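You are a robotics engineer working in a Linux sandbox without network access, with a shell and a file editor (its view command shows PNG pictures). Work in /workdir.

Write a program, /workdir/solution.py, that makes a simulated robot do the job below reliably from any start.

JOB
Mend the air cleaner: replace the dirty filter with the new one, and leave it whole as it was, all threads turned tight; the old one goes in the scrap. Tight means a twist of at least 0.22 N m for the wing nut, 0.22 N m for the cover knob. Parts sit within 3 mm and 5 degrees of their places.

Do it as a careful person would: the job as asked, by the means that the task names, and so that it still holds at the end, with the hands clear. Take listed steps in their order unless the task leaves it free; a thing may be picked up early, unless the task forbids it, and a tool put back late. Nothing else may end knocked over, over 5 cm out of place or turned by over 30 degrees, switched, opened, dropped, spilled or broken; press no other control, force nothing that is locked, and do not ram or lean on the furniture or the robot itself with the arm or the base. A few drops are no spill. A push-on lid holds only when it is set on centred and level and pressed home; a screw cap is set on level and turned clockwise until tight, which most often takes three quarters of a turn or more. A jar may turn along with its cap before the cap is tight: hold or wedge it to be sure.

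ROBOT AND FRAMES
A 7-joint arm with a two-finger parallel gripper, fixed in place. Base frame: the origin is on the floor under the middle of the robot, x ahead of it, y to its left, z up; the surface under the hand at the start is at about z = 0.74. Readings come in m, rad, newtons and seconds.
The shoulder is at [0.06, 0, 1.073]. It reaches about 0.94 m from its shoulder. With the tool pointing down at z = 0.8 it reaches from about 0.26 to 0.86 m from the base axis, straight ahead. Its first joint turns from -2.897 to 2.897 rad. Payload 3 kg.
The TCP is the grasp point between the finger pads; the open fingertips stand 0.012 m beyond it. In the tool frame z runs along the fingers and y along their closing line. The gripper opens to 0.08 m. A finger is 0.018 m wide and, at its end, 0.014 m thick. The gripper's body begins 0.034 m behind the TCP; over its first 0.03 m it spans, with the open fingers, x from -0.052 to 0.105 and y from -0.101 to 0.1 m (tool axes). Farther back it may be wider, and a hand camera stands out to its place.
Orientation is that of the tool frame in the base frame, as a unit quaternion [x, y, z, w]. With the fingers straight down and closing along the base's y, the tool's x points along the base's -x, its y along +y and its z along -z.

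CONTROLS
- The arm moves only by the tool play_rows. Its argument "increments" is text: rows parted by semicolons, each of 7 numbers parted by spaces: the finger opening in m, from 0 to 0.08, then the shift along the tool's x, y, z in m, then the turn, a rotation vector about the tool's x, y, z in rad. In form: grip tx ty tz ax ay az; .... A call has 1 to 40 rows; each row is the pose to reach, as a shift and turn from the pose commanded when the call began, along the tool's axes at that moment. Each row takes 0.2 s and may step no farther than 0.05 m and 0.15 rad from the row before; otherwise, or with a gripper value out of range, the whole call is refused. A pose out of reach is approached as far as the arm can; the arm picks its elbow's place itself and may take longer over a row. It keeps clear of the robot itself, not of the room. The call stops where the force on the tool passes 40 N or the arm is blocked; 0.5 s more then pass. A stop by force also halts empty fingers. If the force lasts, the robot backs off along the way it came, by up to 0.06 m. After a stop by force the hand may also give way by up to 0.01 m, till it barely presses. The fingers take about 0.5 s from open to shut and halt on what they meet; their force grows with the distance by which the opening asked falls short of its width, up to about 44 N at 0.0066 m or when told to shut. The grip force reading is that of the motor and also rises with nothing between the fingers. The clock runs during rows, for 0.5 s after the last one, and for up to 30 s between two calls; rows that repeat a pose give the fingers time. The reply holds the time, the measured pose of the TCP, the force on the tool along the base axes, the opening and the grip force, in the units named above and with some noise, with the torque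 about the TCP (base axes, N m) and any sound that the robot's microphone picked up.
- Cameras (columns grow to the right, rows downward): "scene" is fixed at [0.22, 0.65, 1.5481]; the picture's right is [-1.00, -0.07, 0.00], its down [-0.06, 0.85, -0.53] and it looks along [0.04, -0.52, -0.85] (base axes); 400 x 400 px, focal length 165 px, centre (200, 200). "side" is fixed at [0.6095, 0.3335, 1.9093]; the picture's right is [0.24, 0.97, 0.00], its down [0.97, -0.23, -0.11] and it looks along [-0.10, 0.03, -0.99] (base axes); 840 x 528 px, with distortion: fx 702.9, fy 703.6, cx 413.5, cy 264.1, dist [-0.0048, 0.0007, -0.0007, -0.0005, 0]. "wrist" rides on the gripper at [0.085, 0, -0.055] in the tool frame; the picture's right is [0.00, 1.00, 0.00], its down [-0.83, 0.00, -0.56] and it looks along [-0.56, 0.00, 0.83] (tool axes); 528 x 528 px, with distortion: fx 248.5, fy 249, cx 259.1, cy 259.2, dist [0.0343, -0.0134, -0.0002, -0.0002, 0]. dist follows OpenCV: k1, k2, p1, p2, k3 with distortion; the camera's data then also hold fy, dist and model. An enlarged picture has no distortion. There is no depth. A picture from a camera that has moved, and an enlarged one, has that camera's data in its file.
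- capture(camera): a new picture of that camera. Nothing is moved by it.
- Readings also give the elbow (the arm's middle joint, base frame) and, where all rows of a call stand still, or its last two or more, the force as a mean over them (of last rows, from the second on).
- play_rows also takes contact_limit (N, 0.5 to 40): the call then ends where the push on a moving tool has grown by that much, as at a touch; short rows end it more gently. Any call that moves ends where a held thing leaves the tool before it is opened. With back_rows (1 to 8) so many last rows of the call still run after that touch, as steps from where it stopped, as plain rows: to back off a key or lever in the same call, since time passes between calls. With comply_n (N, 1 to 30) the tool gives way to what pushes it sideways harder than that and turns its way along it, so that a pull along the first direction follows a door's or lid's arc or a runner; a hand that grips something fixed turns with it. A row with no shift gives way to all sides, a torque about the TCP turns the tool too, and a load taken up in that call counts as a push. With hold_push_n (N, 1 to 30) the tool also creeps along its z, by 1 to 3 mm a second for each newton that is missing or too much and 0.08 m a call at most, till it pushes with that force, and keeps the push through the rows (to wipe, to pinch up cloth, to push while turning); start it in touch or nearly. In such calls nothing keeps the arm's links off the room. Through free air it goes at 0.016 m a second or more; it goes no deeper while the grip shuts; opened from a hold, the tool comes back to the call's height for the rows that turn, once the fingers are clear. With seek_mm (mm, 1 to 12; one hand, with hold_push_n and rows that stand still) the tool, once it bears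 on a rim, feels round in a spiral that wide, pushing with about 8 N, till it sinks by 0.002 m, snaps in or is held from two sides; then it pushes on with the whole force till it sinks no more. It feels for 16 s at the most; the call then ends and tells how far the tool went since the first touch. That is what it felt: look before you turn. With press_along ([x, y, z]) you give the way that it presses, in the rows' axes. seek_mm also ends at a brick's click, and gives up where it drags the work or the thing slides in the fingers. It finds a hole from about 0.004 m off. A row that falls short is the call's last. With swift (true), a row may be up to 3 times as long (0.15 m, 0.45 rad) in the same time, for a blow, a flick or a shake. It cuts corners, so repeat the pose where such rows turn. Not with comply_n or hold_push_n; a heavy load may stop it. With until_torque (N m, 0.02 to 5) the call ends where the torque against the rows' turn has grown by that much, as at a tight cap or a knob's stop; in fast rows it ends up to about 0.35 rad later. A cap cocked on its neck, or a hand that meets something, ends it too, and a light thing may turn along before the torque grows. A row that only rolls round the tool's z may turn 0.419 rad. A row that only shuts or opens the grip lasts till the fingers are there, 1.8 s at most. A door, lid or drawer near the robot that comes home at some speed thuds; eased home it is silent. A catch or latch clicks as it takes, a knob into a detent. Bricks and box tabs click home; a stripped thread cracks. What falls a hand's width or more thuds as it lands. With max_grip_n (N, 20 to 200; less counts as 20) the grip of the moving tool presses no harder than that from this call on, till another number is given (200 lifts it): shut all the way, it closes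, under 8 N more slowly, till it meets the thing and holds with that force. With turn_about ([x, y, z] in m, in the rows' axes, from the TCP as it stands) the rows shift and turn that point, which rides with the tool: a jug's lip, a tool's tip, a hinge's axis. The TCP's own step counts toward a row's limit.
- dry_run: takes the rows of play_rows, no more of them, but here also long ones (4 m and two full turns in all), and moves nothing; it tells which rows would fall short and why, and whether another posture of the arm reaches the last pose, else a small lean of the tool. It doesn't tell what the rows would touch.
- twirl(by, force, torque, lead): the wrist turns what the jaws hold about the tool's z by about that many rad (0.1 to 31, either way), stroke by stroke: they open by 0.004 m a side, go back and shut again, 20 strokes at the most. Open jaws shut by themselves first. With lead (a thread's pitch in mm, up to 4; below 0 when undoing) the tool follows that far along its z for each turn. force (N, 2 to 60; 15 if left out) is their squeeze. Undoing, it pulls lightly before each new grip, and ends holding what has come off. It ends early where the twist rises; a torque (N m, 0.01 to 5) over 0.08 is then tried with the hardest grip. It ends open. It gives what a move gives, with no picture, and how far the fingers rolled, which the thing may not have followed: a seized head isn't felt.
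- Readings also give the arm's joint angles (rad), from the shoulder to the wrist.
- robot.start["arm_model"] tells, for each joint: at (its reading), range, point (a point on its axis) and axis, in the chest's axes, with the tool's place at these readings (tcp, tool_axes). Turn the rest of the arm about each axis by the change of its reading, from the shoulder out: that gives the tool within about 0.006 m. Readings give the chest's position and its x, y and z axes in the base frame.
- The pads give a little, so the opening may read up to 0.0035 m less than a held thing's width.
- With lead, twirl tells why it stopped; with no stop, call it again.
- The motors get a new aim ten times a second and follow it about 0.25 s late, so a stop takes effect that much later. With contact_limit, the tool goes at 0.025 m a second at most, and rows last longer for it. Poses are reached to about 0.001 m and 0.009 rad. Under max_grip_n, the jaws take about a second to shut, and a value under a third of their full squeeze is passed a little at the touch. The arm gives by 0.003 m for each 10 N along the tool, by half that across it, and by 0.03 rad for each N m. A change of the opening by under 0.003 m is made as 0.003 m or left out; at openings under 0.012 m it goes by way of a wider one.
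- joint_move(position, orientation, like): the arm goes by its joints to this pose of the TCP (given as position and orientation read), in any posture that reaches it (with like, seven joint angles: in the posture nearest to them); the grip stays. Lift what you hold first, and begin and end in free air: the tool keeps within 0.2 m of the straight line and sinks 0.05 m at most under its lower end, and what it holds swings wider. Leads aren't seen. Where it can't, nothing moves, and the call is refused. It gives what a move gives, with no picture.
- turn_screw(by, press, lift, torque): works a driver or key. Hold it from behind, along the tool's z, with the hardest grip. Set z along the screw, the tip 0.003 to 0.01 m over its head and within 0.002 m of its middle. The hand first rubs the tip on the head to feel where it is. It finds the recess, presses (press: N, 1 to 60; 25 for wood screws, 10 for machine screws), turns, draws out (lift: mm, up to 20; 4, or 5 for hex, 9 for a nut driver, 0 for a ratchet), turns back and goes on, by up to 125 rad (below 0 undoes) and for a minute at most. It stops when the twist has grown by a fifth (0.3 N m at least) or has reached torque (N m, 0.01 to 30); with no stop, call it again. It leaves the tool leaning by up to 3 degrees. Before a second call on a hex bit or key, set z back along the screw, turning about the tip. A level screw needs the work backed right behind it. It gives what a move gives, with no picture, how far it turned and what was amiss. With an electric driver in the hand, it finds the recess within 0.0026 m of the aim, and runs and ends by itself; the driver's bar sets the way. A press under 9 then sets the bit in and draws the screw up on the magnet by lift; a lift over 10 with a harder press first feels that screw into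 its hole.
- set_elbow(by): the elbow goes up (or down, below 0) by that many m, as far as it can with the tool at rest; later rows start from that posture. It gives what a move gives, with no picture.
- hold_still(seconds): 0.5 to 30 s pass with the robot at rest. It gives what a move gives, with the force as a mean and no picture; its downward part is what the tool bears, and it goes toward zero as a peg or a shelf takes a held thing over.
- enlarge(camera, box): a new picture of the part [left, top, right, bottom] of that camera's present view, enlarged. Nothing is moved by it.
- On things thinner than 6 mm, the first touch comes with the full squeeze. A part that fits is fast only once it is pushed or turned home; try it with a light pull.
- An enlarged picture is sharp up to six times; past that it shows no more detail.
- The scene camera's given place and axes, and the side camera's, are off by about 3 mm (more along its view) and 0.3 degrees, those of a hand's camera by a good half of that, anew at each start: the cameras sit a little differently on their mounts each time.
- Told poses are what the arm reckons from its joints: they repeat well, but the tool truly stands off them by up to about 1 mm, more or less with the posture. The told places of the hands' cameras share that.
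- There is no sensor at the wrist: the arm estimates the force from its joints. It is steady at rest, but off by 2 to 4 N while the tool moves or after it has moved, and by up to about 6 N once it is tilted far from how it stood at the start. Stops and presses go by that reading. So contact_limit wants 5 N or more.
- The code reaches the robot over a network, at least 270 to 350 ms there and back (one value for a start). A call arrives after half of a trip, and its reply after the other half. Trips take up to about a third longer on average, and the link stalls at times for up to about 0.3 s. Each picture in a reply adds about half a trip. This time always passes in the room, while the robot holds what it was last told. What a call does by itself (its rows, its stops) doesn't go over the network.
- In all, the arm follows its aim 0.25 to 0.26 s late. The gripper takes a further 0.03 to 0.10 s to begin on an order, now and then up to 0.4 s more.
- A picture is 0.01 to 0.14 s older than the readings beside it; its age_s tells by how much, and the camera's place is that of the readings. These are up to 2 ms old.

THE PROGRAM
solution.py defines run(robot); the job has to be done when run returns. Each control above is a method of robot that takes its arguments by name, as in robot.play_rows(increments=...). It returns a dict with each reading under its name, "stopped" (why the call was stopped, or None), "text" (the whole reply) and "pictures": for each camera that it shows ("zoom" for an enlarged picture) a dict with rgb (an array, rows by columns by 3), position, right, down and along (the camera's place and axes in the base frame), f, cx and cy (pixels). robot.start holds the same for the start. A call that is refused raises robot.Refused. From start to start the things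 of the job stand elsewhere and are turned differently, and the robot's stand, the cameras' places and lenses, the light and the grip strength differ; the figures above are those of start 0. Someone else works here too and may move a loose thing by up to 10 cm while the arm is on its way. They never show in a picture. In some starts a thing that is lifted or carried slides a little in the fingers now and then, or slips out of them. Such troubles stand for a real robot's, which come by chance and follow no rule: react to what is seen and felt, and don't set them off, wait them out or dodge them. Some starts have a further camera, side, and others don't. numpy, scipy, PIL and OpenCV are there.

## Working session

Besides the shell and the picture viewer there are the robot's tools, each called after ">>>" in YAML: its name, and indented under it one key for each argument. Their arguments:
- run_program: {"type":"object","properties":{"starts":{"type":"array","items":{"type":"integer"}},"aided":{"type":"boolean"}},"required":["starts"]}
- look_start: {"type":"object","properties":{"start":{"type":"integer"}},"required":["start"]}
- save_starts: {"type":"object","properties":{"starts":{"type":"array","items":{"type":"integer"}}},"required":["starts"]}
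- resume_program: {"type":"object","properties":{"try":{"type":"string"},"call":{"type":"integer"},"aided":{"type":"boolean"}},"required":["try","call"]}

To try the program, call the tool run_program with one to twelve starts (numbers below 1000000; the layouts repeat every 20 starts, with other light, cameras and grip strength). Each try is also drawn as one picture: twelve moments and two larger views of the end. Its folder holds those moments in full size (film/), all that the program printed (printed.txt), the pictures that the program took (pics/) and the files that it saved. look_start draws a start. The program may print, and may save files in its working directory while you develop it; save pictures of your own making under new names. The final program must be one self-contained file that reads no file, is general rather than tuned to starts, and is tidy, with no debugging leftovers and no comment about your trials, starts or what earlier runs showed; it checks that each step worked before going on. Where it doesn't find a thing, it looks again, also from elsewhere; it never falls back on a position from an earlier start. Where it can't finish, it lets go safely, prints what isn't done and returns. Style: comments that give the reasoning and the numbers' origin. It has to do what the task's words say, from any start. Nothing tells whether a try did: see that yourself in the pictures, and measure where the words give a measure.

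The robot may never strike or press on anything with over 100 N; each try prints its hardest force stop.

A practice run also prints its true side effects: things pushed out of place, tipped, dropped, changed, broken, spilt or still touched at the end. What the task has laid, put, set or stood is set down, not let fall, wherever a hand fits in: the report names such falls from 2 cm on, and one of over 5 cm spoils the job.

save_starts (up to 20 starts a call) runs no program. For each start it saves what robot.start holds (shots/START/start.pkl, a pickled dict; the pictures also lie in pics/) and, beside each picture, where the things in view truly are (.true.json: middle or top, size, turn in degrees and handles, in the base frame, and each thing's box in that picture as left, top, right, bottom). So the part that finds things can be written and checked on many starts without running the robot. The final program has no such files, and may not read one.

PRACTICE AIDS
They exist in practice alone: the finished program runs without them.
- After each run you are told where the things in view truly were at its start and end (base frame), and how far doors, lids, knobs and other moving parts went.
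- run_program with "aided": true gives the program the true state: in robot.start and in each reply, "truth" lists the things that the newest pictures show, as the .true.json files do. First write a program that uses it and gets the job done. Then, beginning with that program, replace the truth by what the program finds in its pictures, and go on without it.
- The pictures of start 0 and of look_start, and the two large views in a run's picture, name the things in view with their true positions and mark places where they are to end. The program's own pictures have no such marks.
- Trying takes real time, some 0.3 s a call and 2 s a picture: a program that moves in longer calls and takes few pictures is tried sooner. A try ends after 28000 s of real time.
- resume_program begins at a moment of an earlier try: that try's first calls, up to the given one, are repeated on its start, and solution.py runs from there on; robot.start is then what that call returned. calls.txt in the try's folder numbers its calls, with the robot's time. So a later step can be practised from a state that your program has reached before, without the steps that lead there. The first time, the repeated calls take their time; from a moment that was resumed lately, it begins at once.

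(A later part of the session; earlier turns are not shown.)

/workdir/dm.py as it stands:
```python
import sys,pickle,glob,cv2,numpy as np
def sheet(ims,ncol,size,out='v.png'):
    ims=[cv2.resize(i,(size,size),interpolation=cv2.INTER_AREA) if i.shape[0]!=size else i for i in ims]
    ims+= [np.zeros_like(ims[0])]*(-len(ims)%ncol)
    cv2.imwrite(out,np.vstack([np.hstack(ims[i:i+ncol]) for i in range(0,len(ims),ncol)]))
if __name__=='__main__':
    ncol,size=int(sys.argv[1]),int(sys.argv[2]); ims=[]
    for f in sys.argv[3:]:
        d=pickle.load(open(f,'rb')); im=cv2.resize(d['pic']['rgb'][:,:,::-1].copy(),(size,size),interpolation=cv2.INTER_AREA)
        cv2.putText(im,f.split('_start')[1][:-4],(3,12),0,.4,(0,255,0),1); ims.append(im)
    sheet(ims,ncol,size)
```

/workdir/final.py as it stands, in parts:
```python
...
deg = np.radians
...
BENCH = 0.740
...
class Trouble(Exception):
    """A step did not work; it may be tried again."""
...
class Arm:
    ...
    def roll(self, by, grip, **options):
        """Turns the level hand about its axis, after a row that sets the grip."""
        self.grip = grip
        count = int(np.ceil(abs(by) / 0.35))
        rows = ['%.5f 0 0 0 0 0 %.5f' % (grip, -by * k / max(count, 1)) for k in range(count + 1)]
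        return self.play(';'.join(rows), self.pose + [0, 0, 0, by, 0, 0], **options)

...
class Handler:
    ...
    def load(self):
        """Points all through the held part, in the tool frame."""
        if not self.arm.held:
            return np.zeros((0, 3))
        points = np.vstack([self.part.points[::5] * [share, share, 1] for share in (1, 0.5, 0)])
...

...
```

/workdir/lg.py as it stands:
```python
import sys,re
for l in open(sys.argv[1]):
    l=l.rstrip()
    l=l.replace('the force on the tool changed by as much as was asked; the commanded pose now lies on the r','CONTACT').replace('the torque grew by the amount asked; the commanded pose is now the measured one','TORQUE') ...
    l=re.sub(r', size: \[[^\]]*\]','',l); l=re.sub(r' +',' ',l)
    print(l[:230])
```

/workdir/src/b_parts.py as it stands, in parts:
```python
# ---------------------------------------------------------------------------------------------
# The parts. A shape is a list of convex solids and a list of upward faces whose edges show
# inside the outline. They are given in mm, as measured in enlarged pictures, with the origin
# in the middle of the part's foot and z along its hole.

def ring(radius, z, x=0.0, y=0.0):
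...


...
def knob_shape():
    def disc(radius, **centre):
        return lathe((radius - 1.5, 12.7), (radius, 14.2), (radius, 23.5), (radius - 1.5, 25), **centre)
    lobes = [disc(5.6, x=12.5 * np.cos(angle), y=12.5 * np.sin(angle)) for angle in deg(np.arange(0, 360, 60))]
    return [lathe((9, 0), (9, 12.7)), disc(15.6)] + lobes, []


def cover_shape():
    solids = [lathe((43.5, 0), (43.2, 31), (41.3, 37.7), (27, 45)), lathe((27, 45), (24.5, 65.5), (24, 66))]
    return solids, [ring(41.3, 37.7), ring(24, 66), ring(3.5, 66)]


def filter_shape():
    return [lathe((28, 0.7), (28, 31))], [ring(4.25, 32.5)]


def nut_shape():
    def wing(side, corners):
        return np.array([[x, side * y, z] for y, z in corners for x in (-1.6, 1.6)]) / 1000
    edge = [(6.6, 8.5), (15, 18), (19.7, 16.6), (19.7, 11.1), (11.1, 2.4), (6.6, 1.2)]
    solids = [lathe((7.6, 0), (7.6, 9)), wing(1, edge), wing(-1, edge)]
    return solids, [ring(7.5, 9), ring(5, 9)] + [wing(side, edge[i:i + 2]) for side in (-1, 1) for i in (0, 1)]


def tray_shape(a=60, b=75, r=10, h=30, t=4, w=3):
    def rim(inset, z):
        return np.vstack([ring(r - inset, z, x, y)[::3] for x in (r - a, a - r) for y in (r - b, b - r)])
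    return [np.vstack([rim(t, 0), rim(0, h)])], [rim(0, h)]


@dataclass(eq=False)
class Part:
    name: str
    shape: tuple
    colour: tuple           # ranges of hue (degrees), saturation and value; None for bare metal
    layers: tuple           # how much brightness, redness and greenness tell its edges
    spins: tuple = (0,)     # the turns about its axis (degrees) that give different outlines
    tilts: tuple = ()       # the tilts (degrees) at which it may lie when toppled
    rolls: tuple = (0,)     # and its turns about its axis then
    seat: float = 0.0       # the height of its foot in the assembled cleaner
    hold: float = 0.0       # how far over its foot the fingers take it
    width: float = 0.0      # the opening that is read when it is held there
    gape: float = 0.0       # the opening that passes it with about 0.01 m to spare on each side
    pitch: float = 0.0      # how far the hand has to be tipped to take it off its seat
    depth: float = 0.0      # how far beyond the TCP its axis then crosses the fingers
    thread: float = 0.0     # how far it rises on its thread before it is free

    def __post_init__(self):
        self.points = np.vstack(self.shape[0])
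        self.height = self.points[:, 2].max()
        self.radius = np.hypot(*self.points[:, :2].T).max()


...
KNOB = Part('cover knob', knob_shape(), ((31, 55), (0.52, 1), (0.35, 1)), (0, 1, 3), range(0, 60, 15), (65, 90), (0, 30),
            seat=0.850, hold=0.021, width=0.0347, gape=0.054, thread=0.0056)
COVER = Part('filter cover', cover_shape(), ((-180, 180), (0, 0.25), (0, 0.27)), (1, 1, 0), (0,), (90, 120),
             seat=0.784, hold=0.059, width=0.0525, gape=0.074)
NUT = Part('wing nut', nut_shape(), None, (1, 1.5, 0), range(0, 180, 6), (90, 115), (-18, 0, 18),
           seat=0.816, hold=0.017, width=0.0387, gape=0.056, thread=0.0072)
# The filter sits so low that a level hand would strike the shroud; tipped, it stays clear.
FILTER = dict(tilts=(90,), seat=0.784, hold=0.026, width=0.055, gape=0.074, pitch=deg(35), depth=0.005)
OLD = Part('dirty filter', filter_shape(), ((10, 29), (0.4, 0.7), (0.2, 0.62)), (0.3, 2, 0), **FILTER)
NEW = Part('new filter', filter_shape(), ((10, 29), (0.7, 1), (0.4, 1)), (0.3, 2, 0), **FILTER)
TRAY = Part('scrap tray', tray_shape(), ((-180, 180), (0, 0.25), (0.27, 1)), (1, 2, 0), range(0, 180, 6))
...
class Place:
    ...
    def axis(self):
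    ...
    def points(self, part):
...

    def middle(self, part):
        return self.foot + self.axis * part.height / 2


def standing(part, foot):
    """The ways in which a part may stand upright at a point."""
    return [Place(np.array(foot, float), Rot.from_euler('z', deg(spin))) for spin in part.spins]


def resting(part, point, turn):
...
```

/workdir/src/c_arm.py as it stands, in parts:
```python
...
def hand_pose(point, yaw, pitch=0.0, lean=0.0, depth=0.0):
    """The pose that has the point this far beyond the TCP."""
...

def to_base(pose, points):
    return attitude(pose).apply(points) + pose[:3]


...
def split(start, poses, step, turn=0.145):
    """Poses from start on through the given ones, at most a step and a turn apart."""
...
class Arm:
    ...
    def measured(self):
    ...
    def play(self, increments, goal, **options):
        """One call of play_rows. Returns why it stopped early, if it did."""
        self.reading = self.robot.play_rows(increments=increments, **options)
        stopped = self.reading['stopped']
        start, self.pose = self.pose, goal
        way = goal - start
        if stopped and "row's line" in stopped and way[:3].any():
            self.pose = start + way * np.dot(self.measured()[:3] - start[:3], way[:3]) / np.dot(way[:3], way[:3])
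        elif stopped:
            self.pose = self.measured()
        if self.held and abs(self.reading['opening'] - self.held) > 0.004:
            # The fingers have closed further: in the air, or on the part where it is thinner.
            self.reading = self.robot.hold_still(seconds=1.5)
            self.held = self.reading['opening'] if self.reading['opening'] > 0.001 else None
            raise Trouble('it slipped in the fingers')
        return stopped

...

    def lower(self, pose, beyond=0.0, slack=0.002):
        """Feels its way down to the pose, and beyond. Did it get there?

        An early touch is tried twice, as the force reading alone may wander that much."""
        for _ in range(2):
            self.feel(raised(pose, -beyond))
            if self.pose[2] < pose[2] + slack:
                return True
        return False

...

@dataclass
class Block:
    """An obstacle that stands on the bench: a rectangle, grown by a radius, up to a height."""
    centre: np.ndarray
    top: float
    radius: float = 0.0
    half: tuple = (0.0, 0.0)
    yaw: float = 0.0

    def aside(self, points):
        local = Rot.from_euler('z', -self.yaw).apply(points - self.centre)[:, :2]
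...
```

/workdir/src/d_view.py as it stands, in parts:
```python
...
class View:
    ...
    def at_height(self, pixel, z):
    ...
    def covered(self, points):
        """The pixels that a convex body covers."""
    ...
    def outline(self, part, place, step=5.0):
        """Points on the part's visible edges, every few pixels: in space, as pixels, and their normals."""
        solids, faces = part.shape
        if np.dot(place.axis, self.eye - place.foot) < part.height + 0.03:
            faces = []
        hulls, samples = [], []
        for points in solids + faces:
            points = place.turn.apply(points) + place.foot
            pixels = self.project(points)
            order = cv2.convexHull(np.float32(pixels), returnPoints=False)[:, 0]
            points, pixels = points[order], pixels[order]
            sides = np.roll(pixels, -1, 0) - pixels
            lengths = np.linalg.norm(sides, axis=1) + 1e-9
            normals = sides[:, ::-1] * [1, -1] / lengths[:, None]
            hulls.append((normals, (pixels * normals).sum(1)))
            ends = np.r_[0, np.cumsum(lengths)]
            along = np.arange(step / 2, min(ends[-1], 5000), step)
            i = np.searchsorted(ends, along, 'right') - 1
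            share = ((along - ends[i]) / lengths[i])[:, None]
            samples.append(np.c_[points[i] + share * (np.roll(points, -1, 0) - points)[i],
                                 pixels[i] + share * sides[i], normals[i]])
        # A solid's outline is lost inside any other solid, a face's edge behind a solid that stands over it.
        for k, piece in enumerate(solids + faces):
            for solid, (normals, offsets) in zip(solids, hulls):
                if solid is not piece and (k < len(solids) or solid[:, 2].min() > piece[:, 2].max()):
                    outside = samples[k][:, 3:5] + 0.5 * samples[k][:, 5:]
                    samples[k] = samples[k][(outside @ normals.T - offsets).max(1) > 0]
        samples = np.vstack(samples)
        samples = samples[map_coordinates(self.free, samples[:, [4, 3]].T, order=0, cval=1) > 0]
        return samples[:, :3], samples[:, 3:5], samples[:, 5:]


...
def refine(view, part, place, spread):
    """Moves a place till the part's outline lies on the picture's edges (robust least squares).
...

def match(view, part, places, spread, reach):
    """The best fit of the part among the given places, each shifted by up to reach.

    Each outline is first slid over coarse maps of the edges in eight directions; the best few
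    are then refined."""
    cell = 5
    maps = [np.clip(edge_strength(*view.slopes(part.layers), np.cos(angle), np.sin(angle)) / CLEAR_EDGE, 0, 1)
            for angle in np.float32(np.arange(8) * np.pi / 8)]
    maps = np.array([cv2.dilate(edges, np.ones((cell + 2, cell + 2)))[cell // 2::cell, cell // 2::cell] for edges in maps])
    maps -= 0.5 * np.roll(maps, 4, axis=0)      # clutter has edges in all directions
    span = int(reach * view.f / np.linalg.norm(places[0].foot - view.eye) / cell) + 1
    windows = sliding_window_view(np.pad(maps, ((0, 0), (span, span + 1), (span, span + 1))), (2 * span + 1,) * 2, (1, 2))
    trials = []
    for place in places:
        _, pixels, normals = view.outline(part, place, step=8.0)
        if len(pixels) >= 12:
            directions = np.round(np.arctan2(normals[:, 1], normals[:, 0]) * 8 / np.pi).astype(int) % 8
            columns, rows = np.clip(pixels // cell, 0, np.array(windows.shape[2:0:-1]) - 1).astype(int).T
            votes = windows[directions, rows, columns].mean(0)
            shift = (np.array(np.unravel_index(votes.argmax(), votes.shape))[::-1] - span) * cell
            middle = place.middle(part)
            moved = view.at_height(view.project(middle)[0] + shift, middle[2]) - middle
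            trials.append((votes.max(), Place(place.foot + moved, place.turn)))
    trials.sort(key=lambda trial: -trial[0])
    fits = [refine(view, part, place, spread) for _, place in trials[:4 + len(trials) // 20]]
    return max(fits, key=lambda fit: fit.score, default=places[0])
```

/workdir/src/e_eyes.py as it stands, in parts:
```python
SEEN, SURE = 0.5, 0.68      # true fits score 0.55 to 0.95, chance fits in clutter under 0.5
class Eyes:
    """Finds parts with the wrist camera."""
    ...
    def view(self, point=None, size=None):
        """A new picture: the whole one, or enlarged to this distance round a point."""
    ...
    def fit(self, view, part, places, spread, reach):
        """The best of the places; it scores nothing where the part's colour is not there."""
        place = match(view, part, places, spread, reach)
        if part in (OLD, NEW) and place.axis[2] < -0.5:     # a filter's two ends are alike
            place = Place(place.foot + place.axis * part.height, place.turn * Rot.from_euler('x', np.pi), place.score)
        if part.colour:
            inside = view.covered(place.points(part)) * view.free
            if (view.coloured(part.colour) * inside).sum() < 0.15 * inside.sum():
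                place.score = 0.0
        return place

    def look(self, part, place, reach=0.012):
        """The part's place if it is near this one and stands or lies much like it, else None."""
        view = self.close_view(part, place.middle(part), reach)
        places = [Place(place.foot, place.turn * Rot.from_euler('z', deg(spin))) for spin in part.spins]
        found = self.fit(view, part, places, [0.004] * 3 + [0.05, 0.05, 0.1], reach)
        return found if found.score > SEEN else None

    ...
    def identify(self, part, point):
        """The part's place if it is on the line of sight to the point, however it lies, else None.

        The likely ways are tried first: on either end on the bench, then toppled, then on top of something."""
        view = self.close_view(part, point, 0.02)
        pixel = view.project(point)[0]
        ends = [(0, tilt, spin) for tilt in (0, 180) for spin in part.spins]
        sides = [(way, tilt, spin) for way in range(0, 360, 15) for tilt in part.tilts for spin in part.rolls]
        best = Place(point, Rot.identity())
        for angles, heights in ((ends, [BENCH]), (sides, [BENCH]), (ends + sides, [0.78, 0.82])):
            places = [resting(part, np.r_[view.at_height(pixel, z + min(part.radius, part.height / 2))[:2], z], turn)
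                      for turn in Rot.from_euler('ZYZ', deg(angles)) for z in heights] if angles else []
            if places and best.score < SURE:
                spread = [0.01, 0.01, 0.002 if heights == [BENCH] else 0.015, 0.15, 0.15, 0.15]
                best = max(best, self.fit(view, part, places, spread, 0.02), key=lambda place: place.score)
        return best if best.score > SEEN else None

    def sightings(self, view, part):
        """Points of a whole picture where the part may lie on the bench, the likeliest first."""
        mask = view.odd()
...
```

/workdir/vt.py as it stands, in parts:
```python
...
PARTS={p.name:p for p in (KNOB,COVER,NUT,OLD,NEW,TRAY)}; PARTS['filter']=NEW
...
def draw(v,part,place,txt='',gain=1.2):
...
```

View /workdir/v.png

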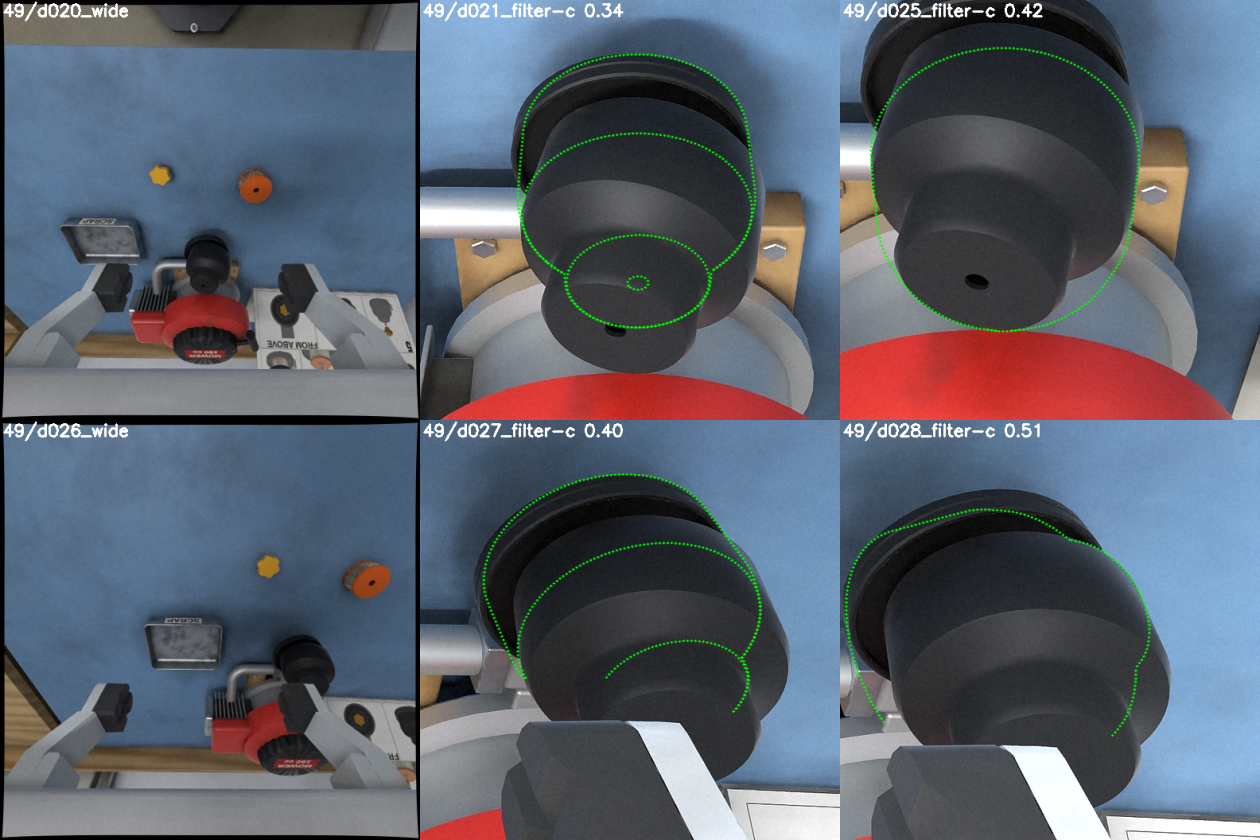

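```bash
cd /workdir && python3 lg.py runs/028_start44/printed.txt | grep -v -E "DRY|NOREACH" | grep -B8 -A3 TWIST | cut -c1-170; python3 lg.py runs/028_start44/printed.txt | grep -B22 "TWIST False" | head -16 | cut -c1-170; python3 lg.py runs/028_start45/printed.txt | grep -B8 -A32 "slipped" | cut -c1-170
```

```text
 608.5 [0.3709 0.5117 0.836 ] [194.7 0. 5.5] {swift: True} -> [0.3707, 0.5116, 0.8368] F [1.3, -1.4, 0.1] Tz -0.3 g 0.0559 0.1
 616.0 [0.3706 0.5114 0.8359] [-6.3 0. -8. ] {ut: 0.5} -> [0.3701, 0.5109, 0.8364] F [-0.4, -0.1, 0.4] Tz -0.29 g 0.0281 0.1
 619.8 [0.3709 0.5117 0.836 ] [194.7 0. 5.5] {swift: True} -> [0.3703, 0.5117, 0.8368] F [0.1, -1.2, 0.2] Tz -0.17 g 0.0561 0.1
 624.3 [0.3706 0.5114 0.8359] [-6.3 0. -8. ] {ut: 0.5} -> [0.3702, 0.513, 0.8361] F [0.3, -1.6, -0.8] Tz -0.01 g 0.0286 2.6 row 16: TORQUE
 625.6 [0.3702 0.513 0.8361] [89.7 0.7 8. ] -> [0.3703, 0.5126, 0.8362] F [0.2, -1.7, -0.9] Tz -0.19 g 0.0564 0.0
 626.8 [0.3702 0.513 0.8361] [89.7 0.7 8. ] -> [0.3703, 0.5128, 0.8362] F [0.8, -1.5, -1.0] Tz -0.14 g 0.0292 2.8
 628.1 [0.37 0.5123 0.836 ] [82.7 0. 7.1] -> [0.3701, 0.5132, 0.8364] F [2.0, 1.5, 0.8] Tz 0.45 g 0.0309 9.3
 629.3 [0.3701 0.5124 0.836 ] [75.7 0. 6. ] -> [0.3702, 0.5133, 0.8365] F [0.9, 3.2, -1.4] Tz 0.38 g 0.0313 10.0
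TWIST True [-0.14, 0.45, 0.38]
 630.6 [0.3701 0.5124 0.836 ] [75.7 0. 6. ] -> [0.3703, 0.5121, 0.8367] F [1.2, -0.5, -1.0] Tz -0.42 g 0.0563 0.1
 631.9 [0.3701 0.5124 0.881 ] [75.7 0. 6. ] -> [0.3698, 0.512, 0.8814] F [0.0, -1.0, -0.4] Tz -0.22 g 0.0563 0.0
FIT 50 wing nut 30 score 0.76 [0.3707 0.5124 0.8157] tilt 0.7
--
 805.2 [0.3706 0.5122 0.8704] [43.7 -0.4 -0.2] -> [0.3706, 0.5122, 0.8703] F [1.7, -0.5, 1.3] Tz 0.46 g 0.0345 36.1
 806.4 [0.3706 0.5122 0.8704] [36.7 -0.4 -0.2] -> [0.3705, 0.5122, 0.8702] F [-0.6, -0.4, 1.4] Tz 0.09 g 0.0345 36.0
 807.6 [0.3706 0.5122 0.8704] [29.7 -0.4 -0.2] -> [0.3706, 0.5124, 0.8701] F [1.3, 0.4, 0.8] Tz 0.48 g 0.0347 35.8
 808.9 [0.3706 0.5122 0.8704] [22.7 -0.4 -0.2] -> [0.3703, 0.5124, 0.8701] F [0.6, -0.3, 0.2] Tz 0.15 g 0.0347 36.0
 810.2 [0.3706 0.5122 0.8704] [15.7 -0.4 -0.2] -> [0.3704, 0.5125, 0.8701] F [0.5, -0.3, -0.2] Tz 0.1 g 0.0345 36.0
 811.5 [0.3706 0.5122 0.8704] [ 8.7 -0.4 -0.2] -> [0.3702, 0.5126, 0.8701] F [0.8, -1.3, 0.1] Tz 0.52 g 0.0347 36.0
 812.8 [0.3706 0.5122 0.8704] [ 1.7 -0.4 -0.2] -> [0.3716, 0.5129, 0.8701] F [0.0, -1.0, 0.6] Tz 0.22 g 0.0347 36.1
 814.1 [0.3706 0.5122 0.8704] [-5.3 -0.4 -0.2] -> [0.3706, 0.5128, 0.8702] F [1.4, 0.0, 0.0] Tz 0.15 g 0.0347 36.0
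TWIST False [-0.36, 0.46, 0.09, 0.48, 0.15, 0.1, 0.52, 0.22, 0.15]
 817.5 [0.3706 0.5122 0.8704] [214.1 -0.4 -0.2] -> [0.3697, 0.5123, 0.8708] F [-0.1, -1.2, -0.4] Tz -0.18 g 0.0456 0.0
 818.6 [0.3707 0.5122 0.871 ] [214.1 0. 0. ] -> [0.3705, 0.5121, 0.8713] F [0.6, -0.6, 0.6] Tz -0.21 g 0.0456 0.0
 820.1 [0.3706 0.5122 0.8711] [14.4 0.2 0.2] {ut: 0.5, mg: 200} -> [0.3706, 0.5125, 0.8713] F [0.3, 0.7, 1.3] Tz -0.59 g 0.0347 36.0 row 3: TORQUE
 821.3 [0.3706 0.5125 0.8713] [-148.4 0.5 0.1] -> [0.3706, 0.5125, 0.8712] F [-0.1, -0.5, 0.5] Tz -0.35 g 0.0457 0.0
 822.6 [0.3706 0.5125 0.8713] [-148.4 0.5 0.1] -> [0.3706, 0.5125, 0.8713] F [0.7, 0.8, 0.6] Tz -0.1 g 0.0348 35.5
 824.0 [0.3706 0.5125 0.8713] [-155.4 0.5 0.1] -> [0.371, 0.5126, 0.8712] F [0.1, -0.6, 1.2] Tz 0.24 g 0.0348 36.1
 825.2 [0.3706 0.5125 0.8713] [-162.4 0.5 0.1] -> [0.3709, 0.5126, 0.8711] F [0.8, -1.2, 0.9] Tz 0.11 g 0.0348 35.9
TWIST True [-0.1, 0.24, 0.11]
 826.6 [0.3706 0.5125 0.8713] [-162.4 0.5 0.1] -> [0.3709, 0.5126, 0.8711] F [0.2, -0.7, 1.4] Tz -0.28 g 0.0537 0.1
 827.9 [0.3706 0.5125 0.9163] [-162.4 0.5 0.1] -> [0.3708, 0.5112, 0.916] F [0.6, 0.0, -0.3] Tz -0.12 g 0.0537 0.0
FIT 64 cover knob 4 score 0.80 [0.3703 0.5124 0.8495] tilt 0.5
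 772.9 [0.3707 0.5123 0.8726] [214.1 -0.1 0.1] -> [0.3703, 0.5128, 0.8721] F [-1.0, -0.7, 0.5] Tz -0.18 g 0.0456 0.1
 774.0 [0.3707 0.5122 0.872 ] [214.1 0. 0. ] -> [0.3707, 0.5126, 0.8721] F [-1.3, -0.9, 0.8] Tz -0.18 g 0.0456 0.1
 777.3 [0.3707 0.5124 0.872 ] [14.2 0. 0. ] {ut: 0.5, mg: 200} -> [0.3718, 0.513, 0.8716] F [2.7, 1.7, 1.0] Tz -0.28 g 0.0347 35.7
 780.9 [0.3707 0.5124 0.872 ] [214.1 0. 0. ] -> [0.3707, 0.5121, 0.8708] F [1.4, -1.2, 0.5] Tz -0.24 g 0.0457 0.1
 782.0 [0.3707 0.5122 0.8714] [214.1 0. 0. ] -> [0.3702, 0.5119, 0.8708] F [0.7, -0.2, 0.3] Tz -0.21 g 0.0457 0.1
 785.3 [0.3705 0.5121 0.8712] [14.1 0.1 0. ] {ut: 0.5, mg: 200} -> [0.3719, 0.513, 0.8709] F [2.5, 2.1, -0.4] Tz -0.3 g 0.0347 35.9
 788.6 [0.3705 0.5121 0.8712] [214.1 0.1 0. ] -> [0.3704, 0.5125, 0.8718] F [-0.9, -2.0, -0.1] Tz -0.35 g 0.0456 0.0
 789.6 [0.3707 0.5122 0.871 ] [214.1 0. 0. ] -> [0.3706, 0.5124, 0.8716] F [-0.5, -2.0, 0.2] Tz -0.34 g 0.0456 0.0
 793.3 [0.3707 0.5123 0.8712] [14.1 0. -0.1] {ut: 0.5, mg: 200} -> [0.3718, 0.513, 0.8702] F [2.5, 4.1, 0.2] Tz -0.34 g 0.0347 36.5
 797.0 [0.3707 0.5123 0.8712] [214.1 0. -0.1] -> [0.3705, 0.5126, 0.8711] F [-0.1, -0.4, 0.2] Tz -0.27 g 0.0456 0.0
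 798.1 [0.3707 0.5122 0.871 ] [214.1 0. 0. ] -> [0.3708, 0.5124, 0.8712] F [-0.3, 0.1, 0.0] Tz -0.23 g 0.0456 0.1
 801.3 [0.3707 0.5123 0.8711] [14.1 0. 0. ] {ut: 0.5, mg: 200} -> [0.3706, 0.5122, 0.8704] F [0.0, -0.4, 1.1] Tz -0.62 g 0.0345 35.6 row 10: TORQUE
 802.6 [0.3706 0.5122 0.8704] [50.7 -0.4 -0.2] -> [0.3707, 0.5121, 0.8704] F [0.6, -1.1, 1.0] Tz -0.09 g 0.0464 0.3
 803.9 [0.3706 0.5122 0.8704] [50.7 -0.4 -0.2] -> [0.3707, 0.5122, 0.8704] F [0.9, -1.8, 2.0] Tz -0.36 g 0.0343 35.9
 805.2 [0.3706 0.5122 0.8704] [43.7 -0.4 -0.2] -> [0.3706, 0.5122, 0.8703] F [1.7, -0.5, 1.3] Tz 0.46 g 0.0345 36.1
 806.4 [0.3706 0.5122 0.8704] [36.7 -0.4 -0.2] -> [0.3705, 0.5122, 0.8702] F [-0.6, -0.4, 1.4] Tz 0.09 g 0.0345 36.0
FIT 18 filter cover 1 score 0.81 [0.4062 0.5473 0.7831] tilt 0.2
 183.8 [0.4064 0.5474 0.8771] [45.2 0. 0. ] -> [0.4062, 0.5474, 0.8764] F [-1.8, 1.7, -2.3] Tz 0.15 g 0.0736 0.1
 186.4 [0.4064 0.5474 0.8421] [45.2 0. 0. ] {cl: 5} -> [0.4055, 0.5474, 0.8418] F [-1.8, 0.8, -1.3] Tz 0.14 g 0.0736 0.0
 188.2 [0.4064 0.5474 0.8421] [45.2 0. 0. ] {mg: 200} -> [0.4059, 0.5474, 0.8417] F [-0.7, 1.1, -0.9] Tz 0.12 g 0.0524 39.0
FIT 19 filter cover 7 score 0.86 [0.4062 0.5477 0.7832] tilt 0.1
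INHAND [-0.2 -0.3 58.3] [-0.1 -0.1]
CHOSE [0.186 0.695 0.798] [ 0. -0. 0.] room 0.066
 197.7 [0.186 0.6948 0.8184] [45.2 -0.1 0. ] -> [0.2734, 0.6363, 0.8269] F [0.2, -0.2, -2.7] Tz 0.19 g 0.0 30.2
filter cover: it slipped in the fingers
STEP recover filter cover 197.7
 199.2 [0.2735 0.6363 0.827 ] [45.2 -0. 0.3] -> [0.2734, 0.6363, 0.8269] F [0.1, -0.3, -2.8] Tz 0.18 g 0.0742 0.1
STEP find filter cover 199.2
 203.9 [0.2442 0.3839 1.02 ] [45.2 0. 0. ] -> [0.244, 0.3842, 1.0202] F [-0.7, 0.6, -1.9] Tz 0.16 g 0.0742 0.0
 205.2 [0.2441 0.384 1.0201] [45.2 -0. 0.1] -> [0.2439, 0.3841, 1.0201] F [-0.6, 0.5, -1.8] Tz 0.17 g 0.0799 0.1
FIT 21 filter cover 1 score 0.25 [0.3916 0.5326 0.7824] tilt 3.0
FIT 22 filter cover 2 score 0.85 [0.2886 0.6353 0.7376] tilt 0.2
STEP take_off filter cover 205.2
STEP take_off wing nut 205.2
 210.8 [0.4062 0.5472 0.886 ] [45.2 0. 0. ] -> [0.4068, 0.5477, 0.8869] F [-0.5, 0.5, -0.4] Tz 0.11 g 0.056 0.1
FIT 23 wing nut 30 score 0.80 [0.4063 0.5473 0.8155] tilt 0.5
 212.6 [0.4062 0.5472 0.871 ] [45.2 0. 0. ] -> [0.4061, 0.5466, 0.8711] F [-0.2, 0.9, -0.4] Tz 0.07 g 0.056 0.1
 215.2 [0.4062 0.5472 0.836 ] [45.2 0. 0. ] {cl: 5} -> [0.4059, 0.5476, 0.8353] F [0.0, 0.4, -1.6] Tz 0.08 g 0.056 0.0
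 217.9 [0.406 0.5464 0.8366] [163.5 0. 8. ] {swift: True} -> [0.4056, 0.5475, 0.8365] F [-1.9, 1.2, -0.3] Tz 0.05 g 0.056 0.0
 220.4 [0.4064 0.5466 0.8366] [195.2 0. 5.6] -> [0.4059, 0.5474, 0.8369] F [0.2, 3.2, -0.4] Tz -0.24 g 0.0274 6.4
 224.3 [0.4061 0.5464 0.8372] [-5.8 0. -8. ] {swift: True} -> [0.4063, 0.5466, 0.8369] F [0.1, 0.9, -1.5] Tz 0.11 g 0.0563 0.2
 230.7 [0.4064 0.5466 0.8372] [195.2 0. 5.6] -> [0.4062, 0.5473, 0.8373] F [-2.0, -1.0, -2.1] Tz 0.07 g 0.0277 0.2
 234.6 [0.4061 0.5464 0.8378] [-5.8 0. -8. ] {swift: True} -> [0.405, 0.5467, 0.8372] F [-1.6, 0.5, -2.1] Tz 0.09 g 0.0556 0.1
 241.1 [0.4064 0.5466 0.8378] [195.2 0. 5.6] -> [0.4062, 0.547, 0.8375] F [-0.2, 0.5, -3.0] Tz 0.07 g 0.0277 0.7
 244.9 [0.4061 0.5464 0.8384] [-5.8 0. -8. ] {swift: True} -> [0.4058, 0.5469, 0.8381] F [-0.4, -0.3, -1.4] Tz 0.24 g 0.0556 0.1
 251.3 [0.4064 0.5466 0.8385] [195.2 0. 5.6] -> [0.4061, 0.5472, 0.8384] F [-0.5, 1.4, 0.1] Tz 0.02 g 0.0277 0.2
 255.2 [0.4061 0.5464 0.8391] [-5.8 0. -8. ] {swift: True} -> [0.4055, 0.5471, 0.8391] F [0.3, 0.4, -1.8] Tz 0.07 g 0.0558 0.1
 261.6 [0.4064 0.5466 0.8391] [195.2 0. 5.6] -> [0.4059, 0.5471, 0.839] F [-0.8, 1.3, -0.2] Tz 0.08 g 0.0277 0.3
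 265.5 [0.4061 0.5464 0.8397] [-5.8 0. -8. ] {swift: True} -> [0.4056, 0.547, 0.8397] F [-1.6, 1.5, -2.8] Tz 0.16 g 0.0558 0.0
 271.9 [0.4064 0.5466 0.8397] [195.2 0. 5.6] -> [0.406, 0.5474, 0.8393] F [0.4, -0.6, -1.2] Tz 0.08 g 0.0277 0.2
 275.9 [0.4061 0.5464 0.8403] [-5.8 0. -8. ] {swift: True} -> [0.4055, 0.5471, 0.8403] F [-0.8, 0.5, -1.1] Tz 0.12 g 0.0558 0.0
 282.4 [0.4064 0.5466 0.8403] [195.2 0. 5.6] -> [0.406, 0.5472, 0.8401] F [-0.2, 0.8, -2.1] Tz 0.07 g 0.0279 0.6
 286.2 [0.4061 0.5464 0.8409] [-5.8 0. -8. ] {swift: True} -> [0.4055, 0.5471, 0.8406] F [-0.4, -1.2, -1.7] Tz 0.24 g 0.0558 0.3
 292.7 [0.4064 0.5466 0.841 ] [195.2 0. 5.6] -> [0.4056, 0.5473, 0.8409] F [1.6, 0.9, -0.9] Tz 0.19 g 0.0279 0.3
 296.6 [0.4061 0.5464 0.8416] [-5.8 0. -8. ] {swift: True} -> [0.4062, 0.5467, 0.841] F [-0.5, -0.1, -1.1] Tz -0.14 g 0.056 0.0
 303.0 [0.4064 0.5466 0.8416] [195.2 0. 5.6] -> [0.4058, 0.5475, 0.8417] F [0.5, -1.6, -1.4] Tz 0.1 g 0.0281 0.2
 306.9 [0.4061 0.5464 0.8422] [-5.8 0. -8. ] {swift: True} -> [0.4054, 0.547, 0.8419] F [-0.7, 0.3, -2.1] Tz 0.12 g 0.056 0.0
```

```bash
cd /workdir
ls runs/027_start34/d02[89]* runs/027_start34/d03* runs/021_start11/d03[0-2]* runs/026_start34/d02[2-6]*; python3 - <<'E'
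import pickle,glob,cv2,sys
sys.path.insert(0,'/workdir')
from dm import sheet
import numpy as np
fs=sorted(glob.glob('runs/027_start34/d03[0-7]*'))[:8]+sorted(glob.glob('runs/021_start11/d03[0-2]*'))+sorted(glob.glob('runs/026_start34/d023*'))
ims=[]
for f in fs:
    d=pickle.load(open(f,'rb')); im=np.clip(d['pic']['rgb'][:,:,::-1]*1.3,0,255).astype(np.uint8).copy(); cv2.putText(im,f[5:30],(3,20),0,.7,(255,255,255),2); ims.append(im)
sheet(ims,4,340)
E
```

```text
runs/021_start11/d030_slipped.pkl
runs/021_start11/d031_survey.pkl
runs/021_start11/d032_bench-filter-cover.pkl
runs/026_start34/d022_wide.pkl
runs/026_start34/d023_filter-cover.pkl
runs/026_start34/d024_filter-cover.pkl
runs/026_start34/d025_filter-cover.pkl
runs/026_start34/d026_filter-cover.pkl
runs/027_start34/d028_dirty-filter.pkl
runs/027_start34/d029_wide.pkl
runs/027_start34/d030_dirty-filter.pkl
runs/027_start34/d031_dirty-filter.pkl
runs/027_start34/d032_dirty-filter.pkl
runs/027_start34/d033_dirty-filter.pkl
runs/027_start34/d034_dirty-filter.pkl
runs/027_start34/d035_wide.pkl
runs/027_start34/d036_dirty-filter.pkl
runs/027_start34/d037_dirty-filter.pkl
runs/027_start34/d038_dirty-filter.pkl
runs/027_start34/d039_dirty-filter.pkl
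```

View /workdir/v.png

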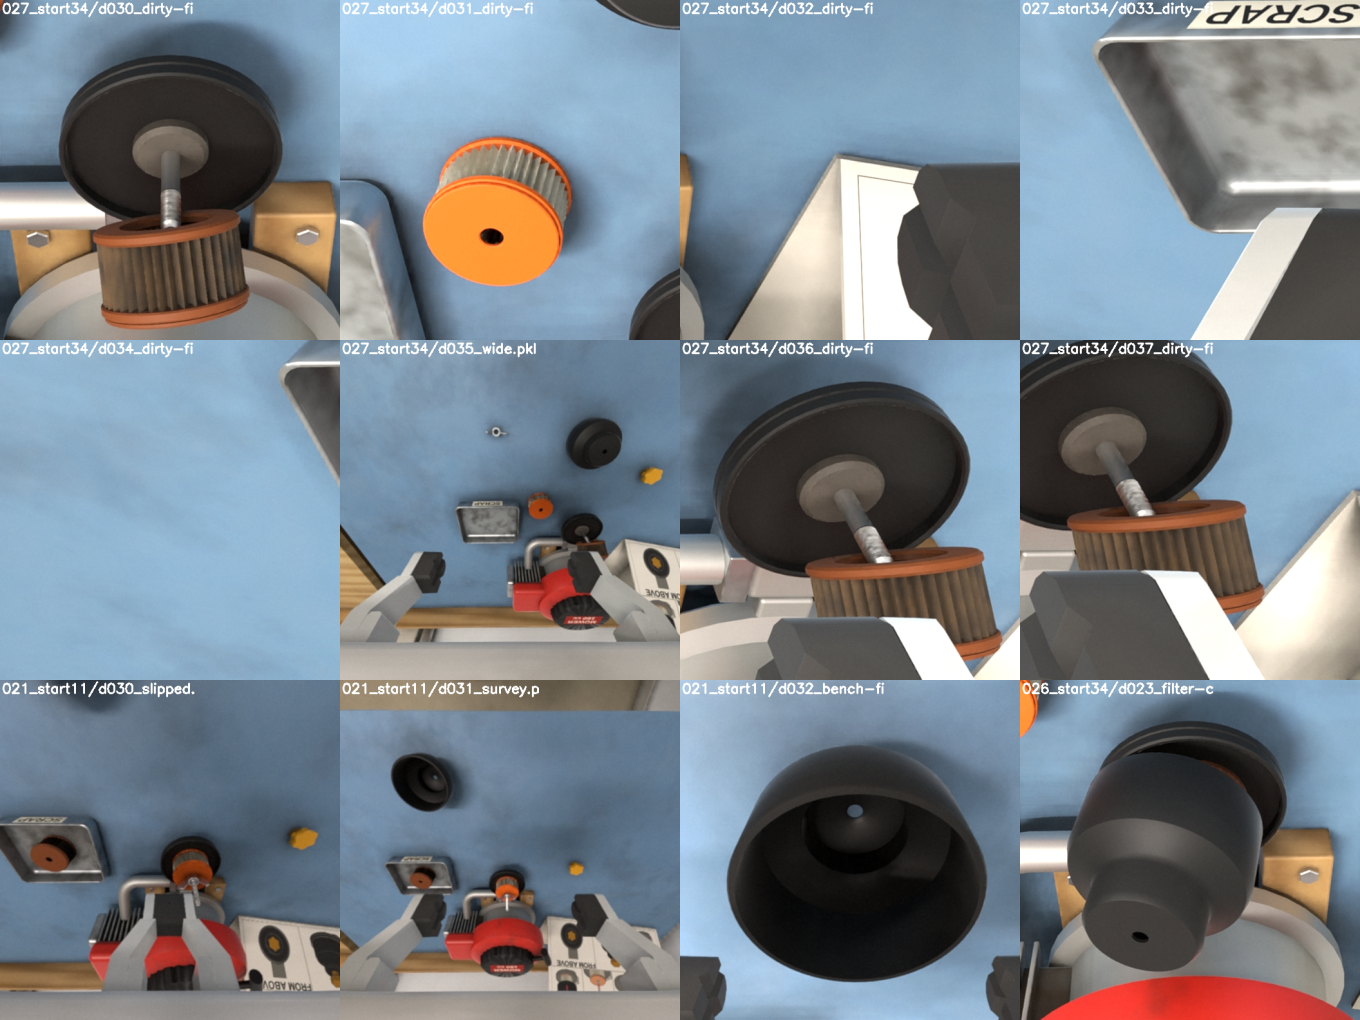

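```bash
cd /workdir && cp -r src old/src_028 && python3 - <<'E'
import re
def sub(f, pairs):
    s=open(f).read()
    for a,b in pairs:
        assert s.count(a)==1,(f,a,s.count(a))
        s=s.replace(a,b)
    open(f,'w').write(s)

sub('src/b_parts.py',[
("""# The parts. A shape is a list of convex solids and a list of upward faces whose edges show
# inside the outline. They are given in mm, as measured in enlarged pictures, with the origin
# in the middle of the part's foot and z along its hole.
""","""# The parts. A shape is a list of convex solids, and two lists of faces whose edges show inside
# the outline: from above and from below. They are given in mm, as measured in enlarged
# pictures, with the origin in the middle of the part's foot and z along its hole.
"""),
("disc(15.6)] + lobes, []","disc(15.6)] + lobes, [], [ring(9, 0), ring(3, 0)]"),
("ring(24, 66), ring(3.5, 66)]","ring(24, 66), ring(3.5, 66)], [ring(43.5, 0)]"),
("[ring(4.25, 32.5)]","[ring(4.25, 32.5)], [ring(28, 0), ring(16, 0)]"),
("""    return solids, [ring(7.5, 9), ring(5, 9)] + [wing(side, edge[i:i + 2]) for side in (-1, 1) for i in (0, 1)]""",
"""    upper = [ring(7.5, 9), ring(5, 9)] + [wing(side, edge[i:i + 2]) for side in (-1, 1) for i in (0, 1)]
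    return solids, upper, [ring(7.5, 0), ring(4, 0)]"""),
("def tray_shape(a=60, b=75, r=10, h=30, t=4, w=3):\n    def rim(inset, z):\n        return np.vstack([ring(r - inset, z, x, y)[::3] for x in (r - a, a - r) for y in (r - b, b - r)])\n    return [np.vstack([rim(t, 0), rim(0, h)])], [rim(0, h)]",
 "def tray_shape():\n    def rim(radius, z):\n        return np.vstack([ring(radius, z, x, y)[::3] for x in (-50, 50) for y in (-65, 65)])\n    return [np.vstack([rim(6, 0), rim(10, 30)])], [rim(10, 30)], []"),
("""@dataclass(eq=False)
class Part:""","""@dataclass
class Grip:
    height: float           # how far over its foot the fingers take a part
    width: float            # the opening that is read when it is held there
    gape: float             # the opening that passes it with about 0.01 m to spare on each side
    aside: float = 0.0      # how far off its axis, along the closing line


@dataclass(eq=False)
class Part:"""),
("""    hold: float = 0.0       # how far over its foot the fingers take it
    width: float = 0.0      # the opening that is read when it is held there
    gape: float = 0.0       # the opening that passes it with about 0.01 m to spare on each side
""","""    grip: Grip = None
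    inverted: Grip = None   # the grip for when it stands on its head
"""),
("seat=0.850, hold=0.021, width=0.0347, gape=0.054, thread=0.0056)","seat=0.850, grip=Grip(0.021, 0.0347, 0.054), inverted=Grip(0.002, 0.017, 0.038), thread=0.0056)"),
("""COVER = Part(""","""# The cover's skirt is wider than the jaws: upside down, it is pinched by its wall.
COVER = Part("""),
("seat=0.784, hold=0.059, width=0.0525, gape=0.074)","seat=0.784, grip=Grip(0.059, 0.0525, 0.074), inverted=Grip(0.004, 0.0025, 0.022, aside=0.042))"),
("seat=0.816, hold=0.017, width=0.0387, gape=0.056, thread=0.0072)","seat=0.816, grip=Grip(0.017, 0.0387, 0.056), inverted=Grip(0.010, 0.0387, 0.056), thread=0.0072)"),
("FILTER = dict(tilts=(90,), seat=0.784, hold=0.026, width=0.055, gape=0.074, pitch=deg(35), depth=0.005)",
 "FILTER = dict(tilts=(90,), seat=0.784, grip=Grip(0.026, 0.055, 0.074), inverted=Grip(0.006, 0.055, 0.074),\n              pitch=deg(35), depth=0.005)"),
("""    def middle(self, part):
        return self.foot + self.axis * part.height / 2
""","""    def middle(self, part):
        return self.foot + self.axis * part.height / 2

    def grip(self, part):
        return part.inverted if self.tilt > deg(140) else part.grip

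    def is_like(self, other):
        return np.linalg.norm(self.foot - other.foot) < 0.012 and np.dot(self.axis, other.axis) > np.cos(deg(15))
"""),
])

sub('src/c_arm.py',[
("""def to_base(pose, points):""","""def backed(pose, by):
    \"\"\"The pose drawn back along the fingers.\"\"\"
    return hand_pose(pose[:3], *pose[3:], depth=by)


def to_base(pose, points):"""),
("""        self.reading = self.robot.play_rows(increments=increments, **options)
""","""        try:
            self.reading = self.robot.play_rows(increments=increments, **options)
        except self.robot.Refused as refusal:
            raise Trouble('a move was refused (%s)' % refusal)
"""),
("""        elif stopped:
            self.pose = self.measured()
        if self.held""","""        elif stopped:
            self.pose = start + way / 2     # the yaw is within half a turn of this one
            self.pose = self.measured()
        if self.held"""),
("""    def lower(self, pose, beyond=0.0, slack=0.002):
        \"\"\"Feels its way down to the pose, and beyond. Did it get there?
""","""    def lower(self, pose, beyond=0.0, slack=0.002):
        \"\"\"Feels its way down to the pose, and lower by beyond. Did it get there?
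"""),
])

sub('src/d_view.py',[
("""        solids, faces = part.shape
        if np.dot(place.axis, self.eye - place.foot) < part.height + 0.03:
            faces = []
""","""        solids, upper, lower = part.shape
        over = np.dot(place.axis, self.eye - place.foot)
        faces = upper if over > part.height + 0.03 else lower if over < -0.03 else []
"""),
("""a face's edge behind a solid that stands over it.""","""a face's edge behind a solid that stands over it."""),
("""(k < len(solids) or solid[:, 2].min() > piece[:, 2].max())""","""(k < len(solids) or over > 0 and solid[:, 2].min() > piece[:, 2].max())"""),
])

sub('src/e_eyes.py',[
("""        if part in (OLD, NEW) and place.axis[2] < -0.5:     # a filter's two ends are alike
            place = Place(place.foot + place.axis * part.height, place.turn * Rot.from_euler('x', np.pi), place.score)
""","""        if part in (OLD, NEW):      # only the hole tells a filter's ends apart: try it the other way round
            reversed_place = Place(place.foot + place.axis * 0.0317, place.turn * Rot.from_euler('x', np.pi))
            place = best_of([place, refine(view, part, reversed_place, spread)])
"""),
("""        found = self.fit(view, part, places, [0.004] * 3 + [0.05, 0.05, 0.1], reach)
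""","""        swing = 0.05 if place.tilt < LEVEL else 0.12
        found = self.fit(view, part, places, [0.004] * 3 + [swing, swing, 0.1], reach)
"""),
("""        The likely ways are tried first: on either end on the bench, then toppled, then on top of something.\"\"\"
""","""        The likely ways are tried first: on either end on the bench, then toppled, and then in any attitude
        on the engine or the stud. A fit counts less as the fingers hide more of it.\"\"\"
"""),
("""        best = Place(point, Rot.identity())
        for angles, heights in ((ends, [BENCH]), (sides, [BENCH]), (ends + sides, [0.78, 0.82])):
""","""        askew = [(way, tilt, spin) for way in range(0, 360, 30) for tilt in (15, 30, 45, 60) for spin in part.rolls]
        best = Place(point, Rot.identity())
        for angles, heights in ((ends, [BENCH]), (sides, [BENCH]), (ends + sides + askew, np.arange(0.76, 0.89, 0.02))):
"""),
("""                      for turn in Rot.from_euler('ZYZ', deg(angles)) for z in heights] if angles else []
            if places and best.score < SURE:
                spread = [0.01, 0.01, 0.002 if heights == [BENCH] else 0.015, 0.15, 0.15, 0.15]
                best = max(best, self.fit(view, part, places, spread, 0.02), key=lambda place: place.score)
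        return""","""                      for turn in Rot.from_euler('ZYZ', deg(angles)) for z in heights]
            place = self.fit(view, part, places, [0.01, 0.01, 0.015 if len(heights) > 1 else 0.002] + [0.15] * 3, 0.02)
            inside = view.covered(place.points(part))
            place.score *= (inside * view.free).sum() / max(inside.sum(), 1)
            best = best_of([best, place])
            if best.score > SURE or part is TRAY:
                break
        return"""),
])
sub('src/d_view.py',[
("""def match(view""","""def best_of(places):
    return max(places, key=lambda place: place.score, default=None)


def match(view"""),
("    return max(fits, key=lambda fit: fit.score, default=places[0])","    return best_of(fits) or Place(places[0].foot, places[0].turn)"),
])
sub('src/b_parts.py',[
("""@dataclass
class Place:""","""LEVEL = deg(6)      # a smaller tilt may be the pictures' error


@dataclass
class Place:"""),
])
E
cat > t_ident.py <<'E'
from vt import *
exec(open('/workdir/src/e_eyes.py').read())
class E(Eyes):
    def __init__(s): pass
    def close_view(s,*a): return s.v
e=E(); ims=[]
_fit=Eyes.fit
for f in sys.argv[3:]:
    d=pickle.load(open(f,'rb')); v=e.v=view(d); part=PARTS[d.get('part') or d['tag'].split(' ',1)[1]]
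    point=v.at_height(np.array(v.rgb.shape[1::-1])/2,.8); L=[]
    def fit(s,*a):
        p=_fit(s,*a); L.append(p); return p
    Eyes.fit=fit
    t=time.time(); e.identify(part,point); p=best_of(L)
    print(f,'%.1fs'%(time.time()-t),[round(x.score,2) for x in L],np.round(p.middle(part),4),'tilt %.0f'%np.degrees(p.tilt),[(t['centre'],t.get('tilt')) for t in d['truth'] or [] if t['name']==part.name])
    ims.append(draw(v,part,p,'%s %.2f'%(f[-26:-14],p.score)))
sheet(ims,int(sys.argv[1]),int(sys.argv[2]))
E
python3 t_ident.py 4 340 runs/028_start49/d02[1578]* runs/027_start34/d03[012367]* runs/021_start11/d032* runs/026_start34/d023*
```

```text
runs/028_start49/d021_filter-cover.pkl 1.3s [np.float64(0.3), np.float64(0.45), np.float64(0.86)] [0.4424 0.5155 0.8294] tilt 12 []
runs/028_start49/d025_filter-cover.pkl 1.4s [np.float64(0.35), np.float64(0.31), np.float64(0.87)] [0.4425 0.5156 0.8293] tilt 12 []
runs/028_start49/d027_filter-cover.pkl 1.2s [np.float64(0.28), np.float64(0.43), np.float64(0.43)] [0.4383 0.5034 0.8248] tilt 121 []
runs/028_start49/d028_filter-cover.pkl 1.2s [np.float64(0.31), np.float64(0.43), np.float64(0.41)] [0.4374 0.552  0.779 ] tilt 118 []
runs/027_start34/d030_dirty-filter.pkl 0.7s [np.float32(0.0), np.float32(0.0), np.float32(0.0)] [0.5138 0.6223 0.7543] tilt 21 [([0.479, 0.621, 0.842], 46)]
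runs/027_start34/d031_dirty-filter.pkl 0.7s [np.float32(0.0), np.float32(0.0), np.float32(0.0)] [0.5141 0.5125 0.7533] tilt 0 [([0.479, 0.621, 0.842], 46)]
runs/027_start34/d032_dirty-filter.pkl 0.6s [np.float32(0.0), np.float32(0.0), np.float32(0.0)] [0.4245 0.8143 0.7548] tilt 2 [([0.479, 0.621, 0.842], 46)]
runs/027_start34/d033_dirty-filter.pkl 0.7s [np.float32(0.0), np.float32(0.0), np.float32(0.0)] [0.6781 0.4336 0.7554] tilt 167 [([0.479, 0.621, 0.842], 46)]
runs/027_start34/d036_dirty-filter.pkl 0.8s [np.float32(0.0), np.float64(0.31), np.float32(0.0)] [0.4988 0.6627 0.768 ] tilt 90 [([0.479, 0.621, 0.842], 46)]
runs/027_start34/d037_dirty-filter.pkl 0.7s [np.float64(0.13), np.float64(0.16), np.float64(0.23)] [0.4839 0.6469 0.821 ] tilt 143 [([0.479, 0.621, 0.842], 46)]
runs/021_start11/d032_bench-filter-cover.pkl 0.1s [np.float64(0.73)] [0.3631 0.3824 0.7731] tilt 180 [([0.365, 0.382, 0.773], 180)]
runs/026_start34/d023_filter-cover.pkl 1.3s [np.float64(0.31), np.float64(0.4), np.float64(0.84)] [0.4905 0.6094 0.8267] tilt 12 [([0.488, 0.608, 0.828], 12)]
```

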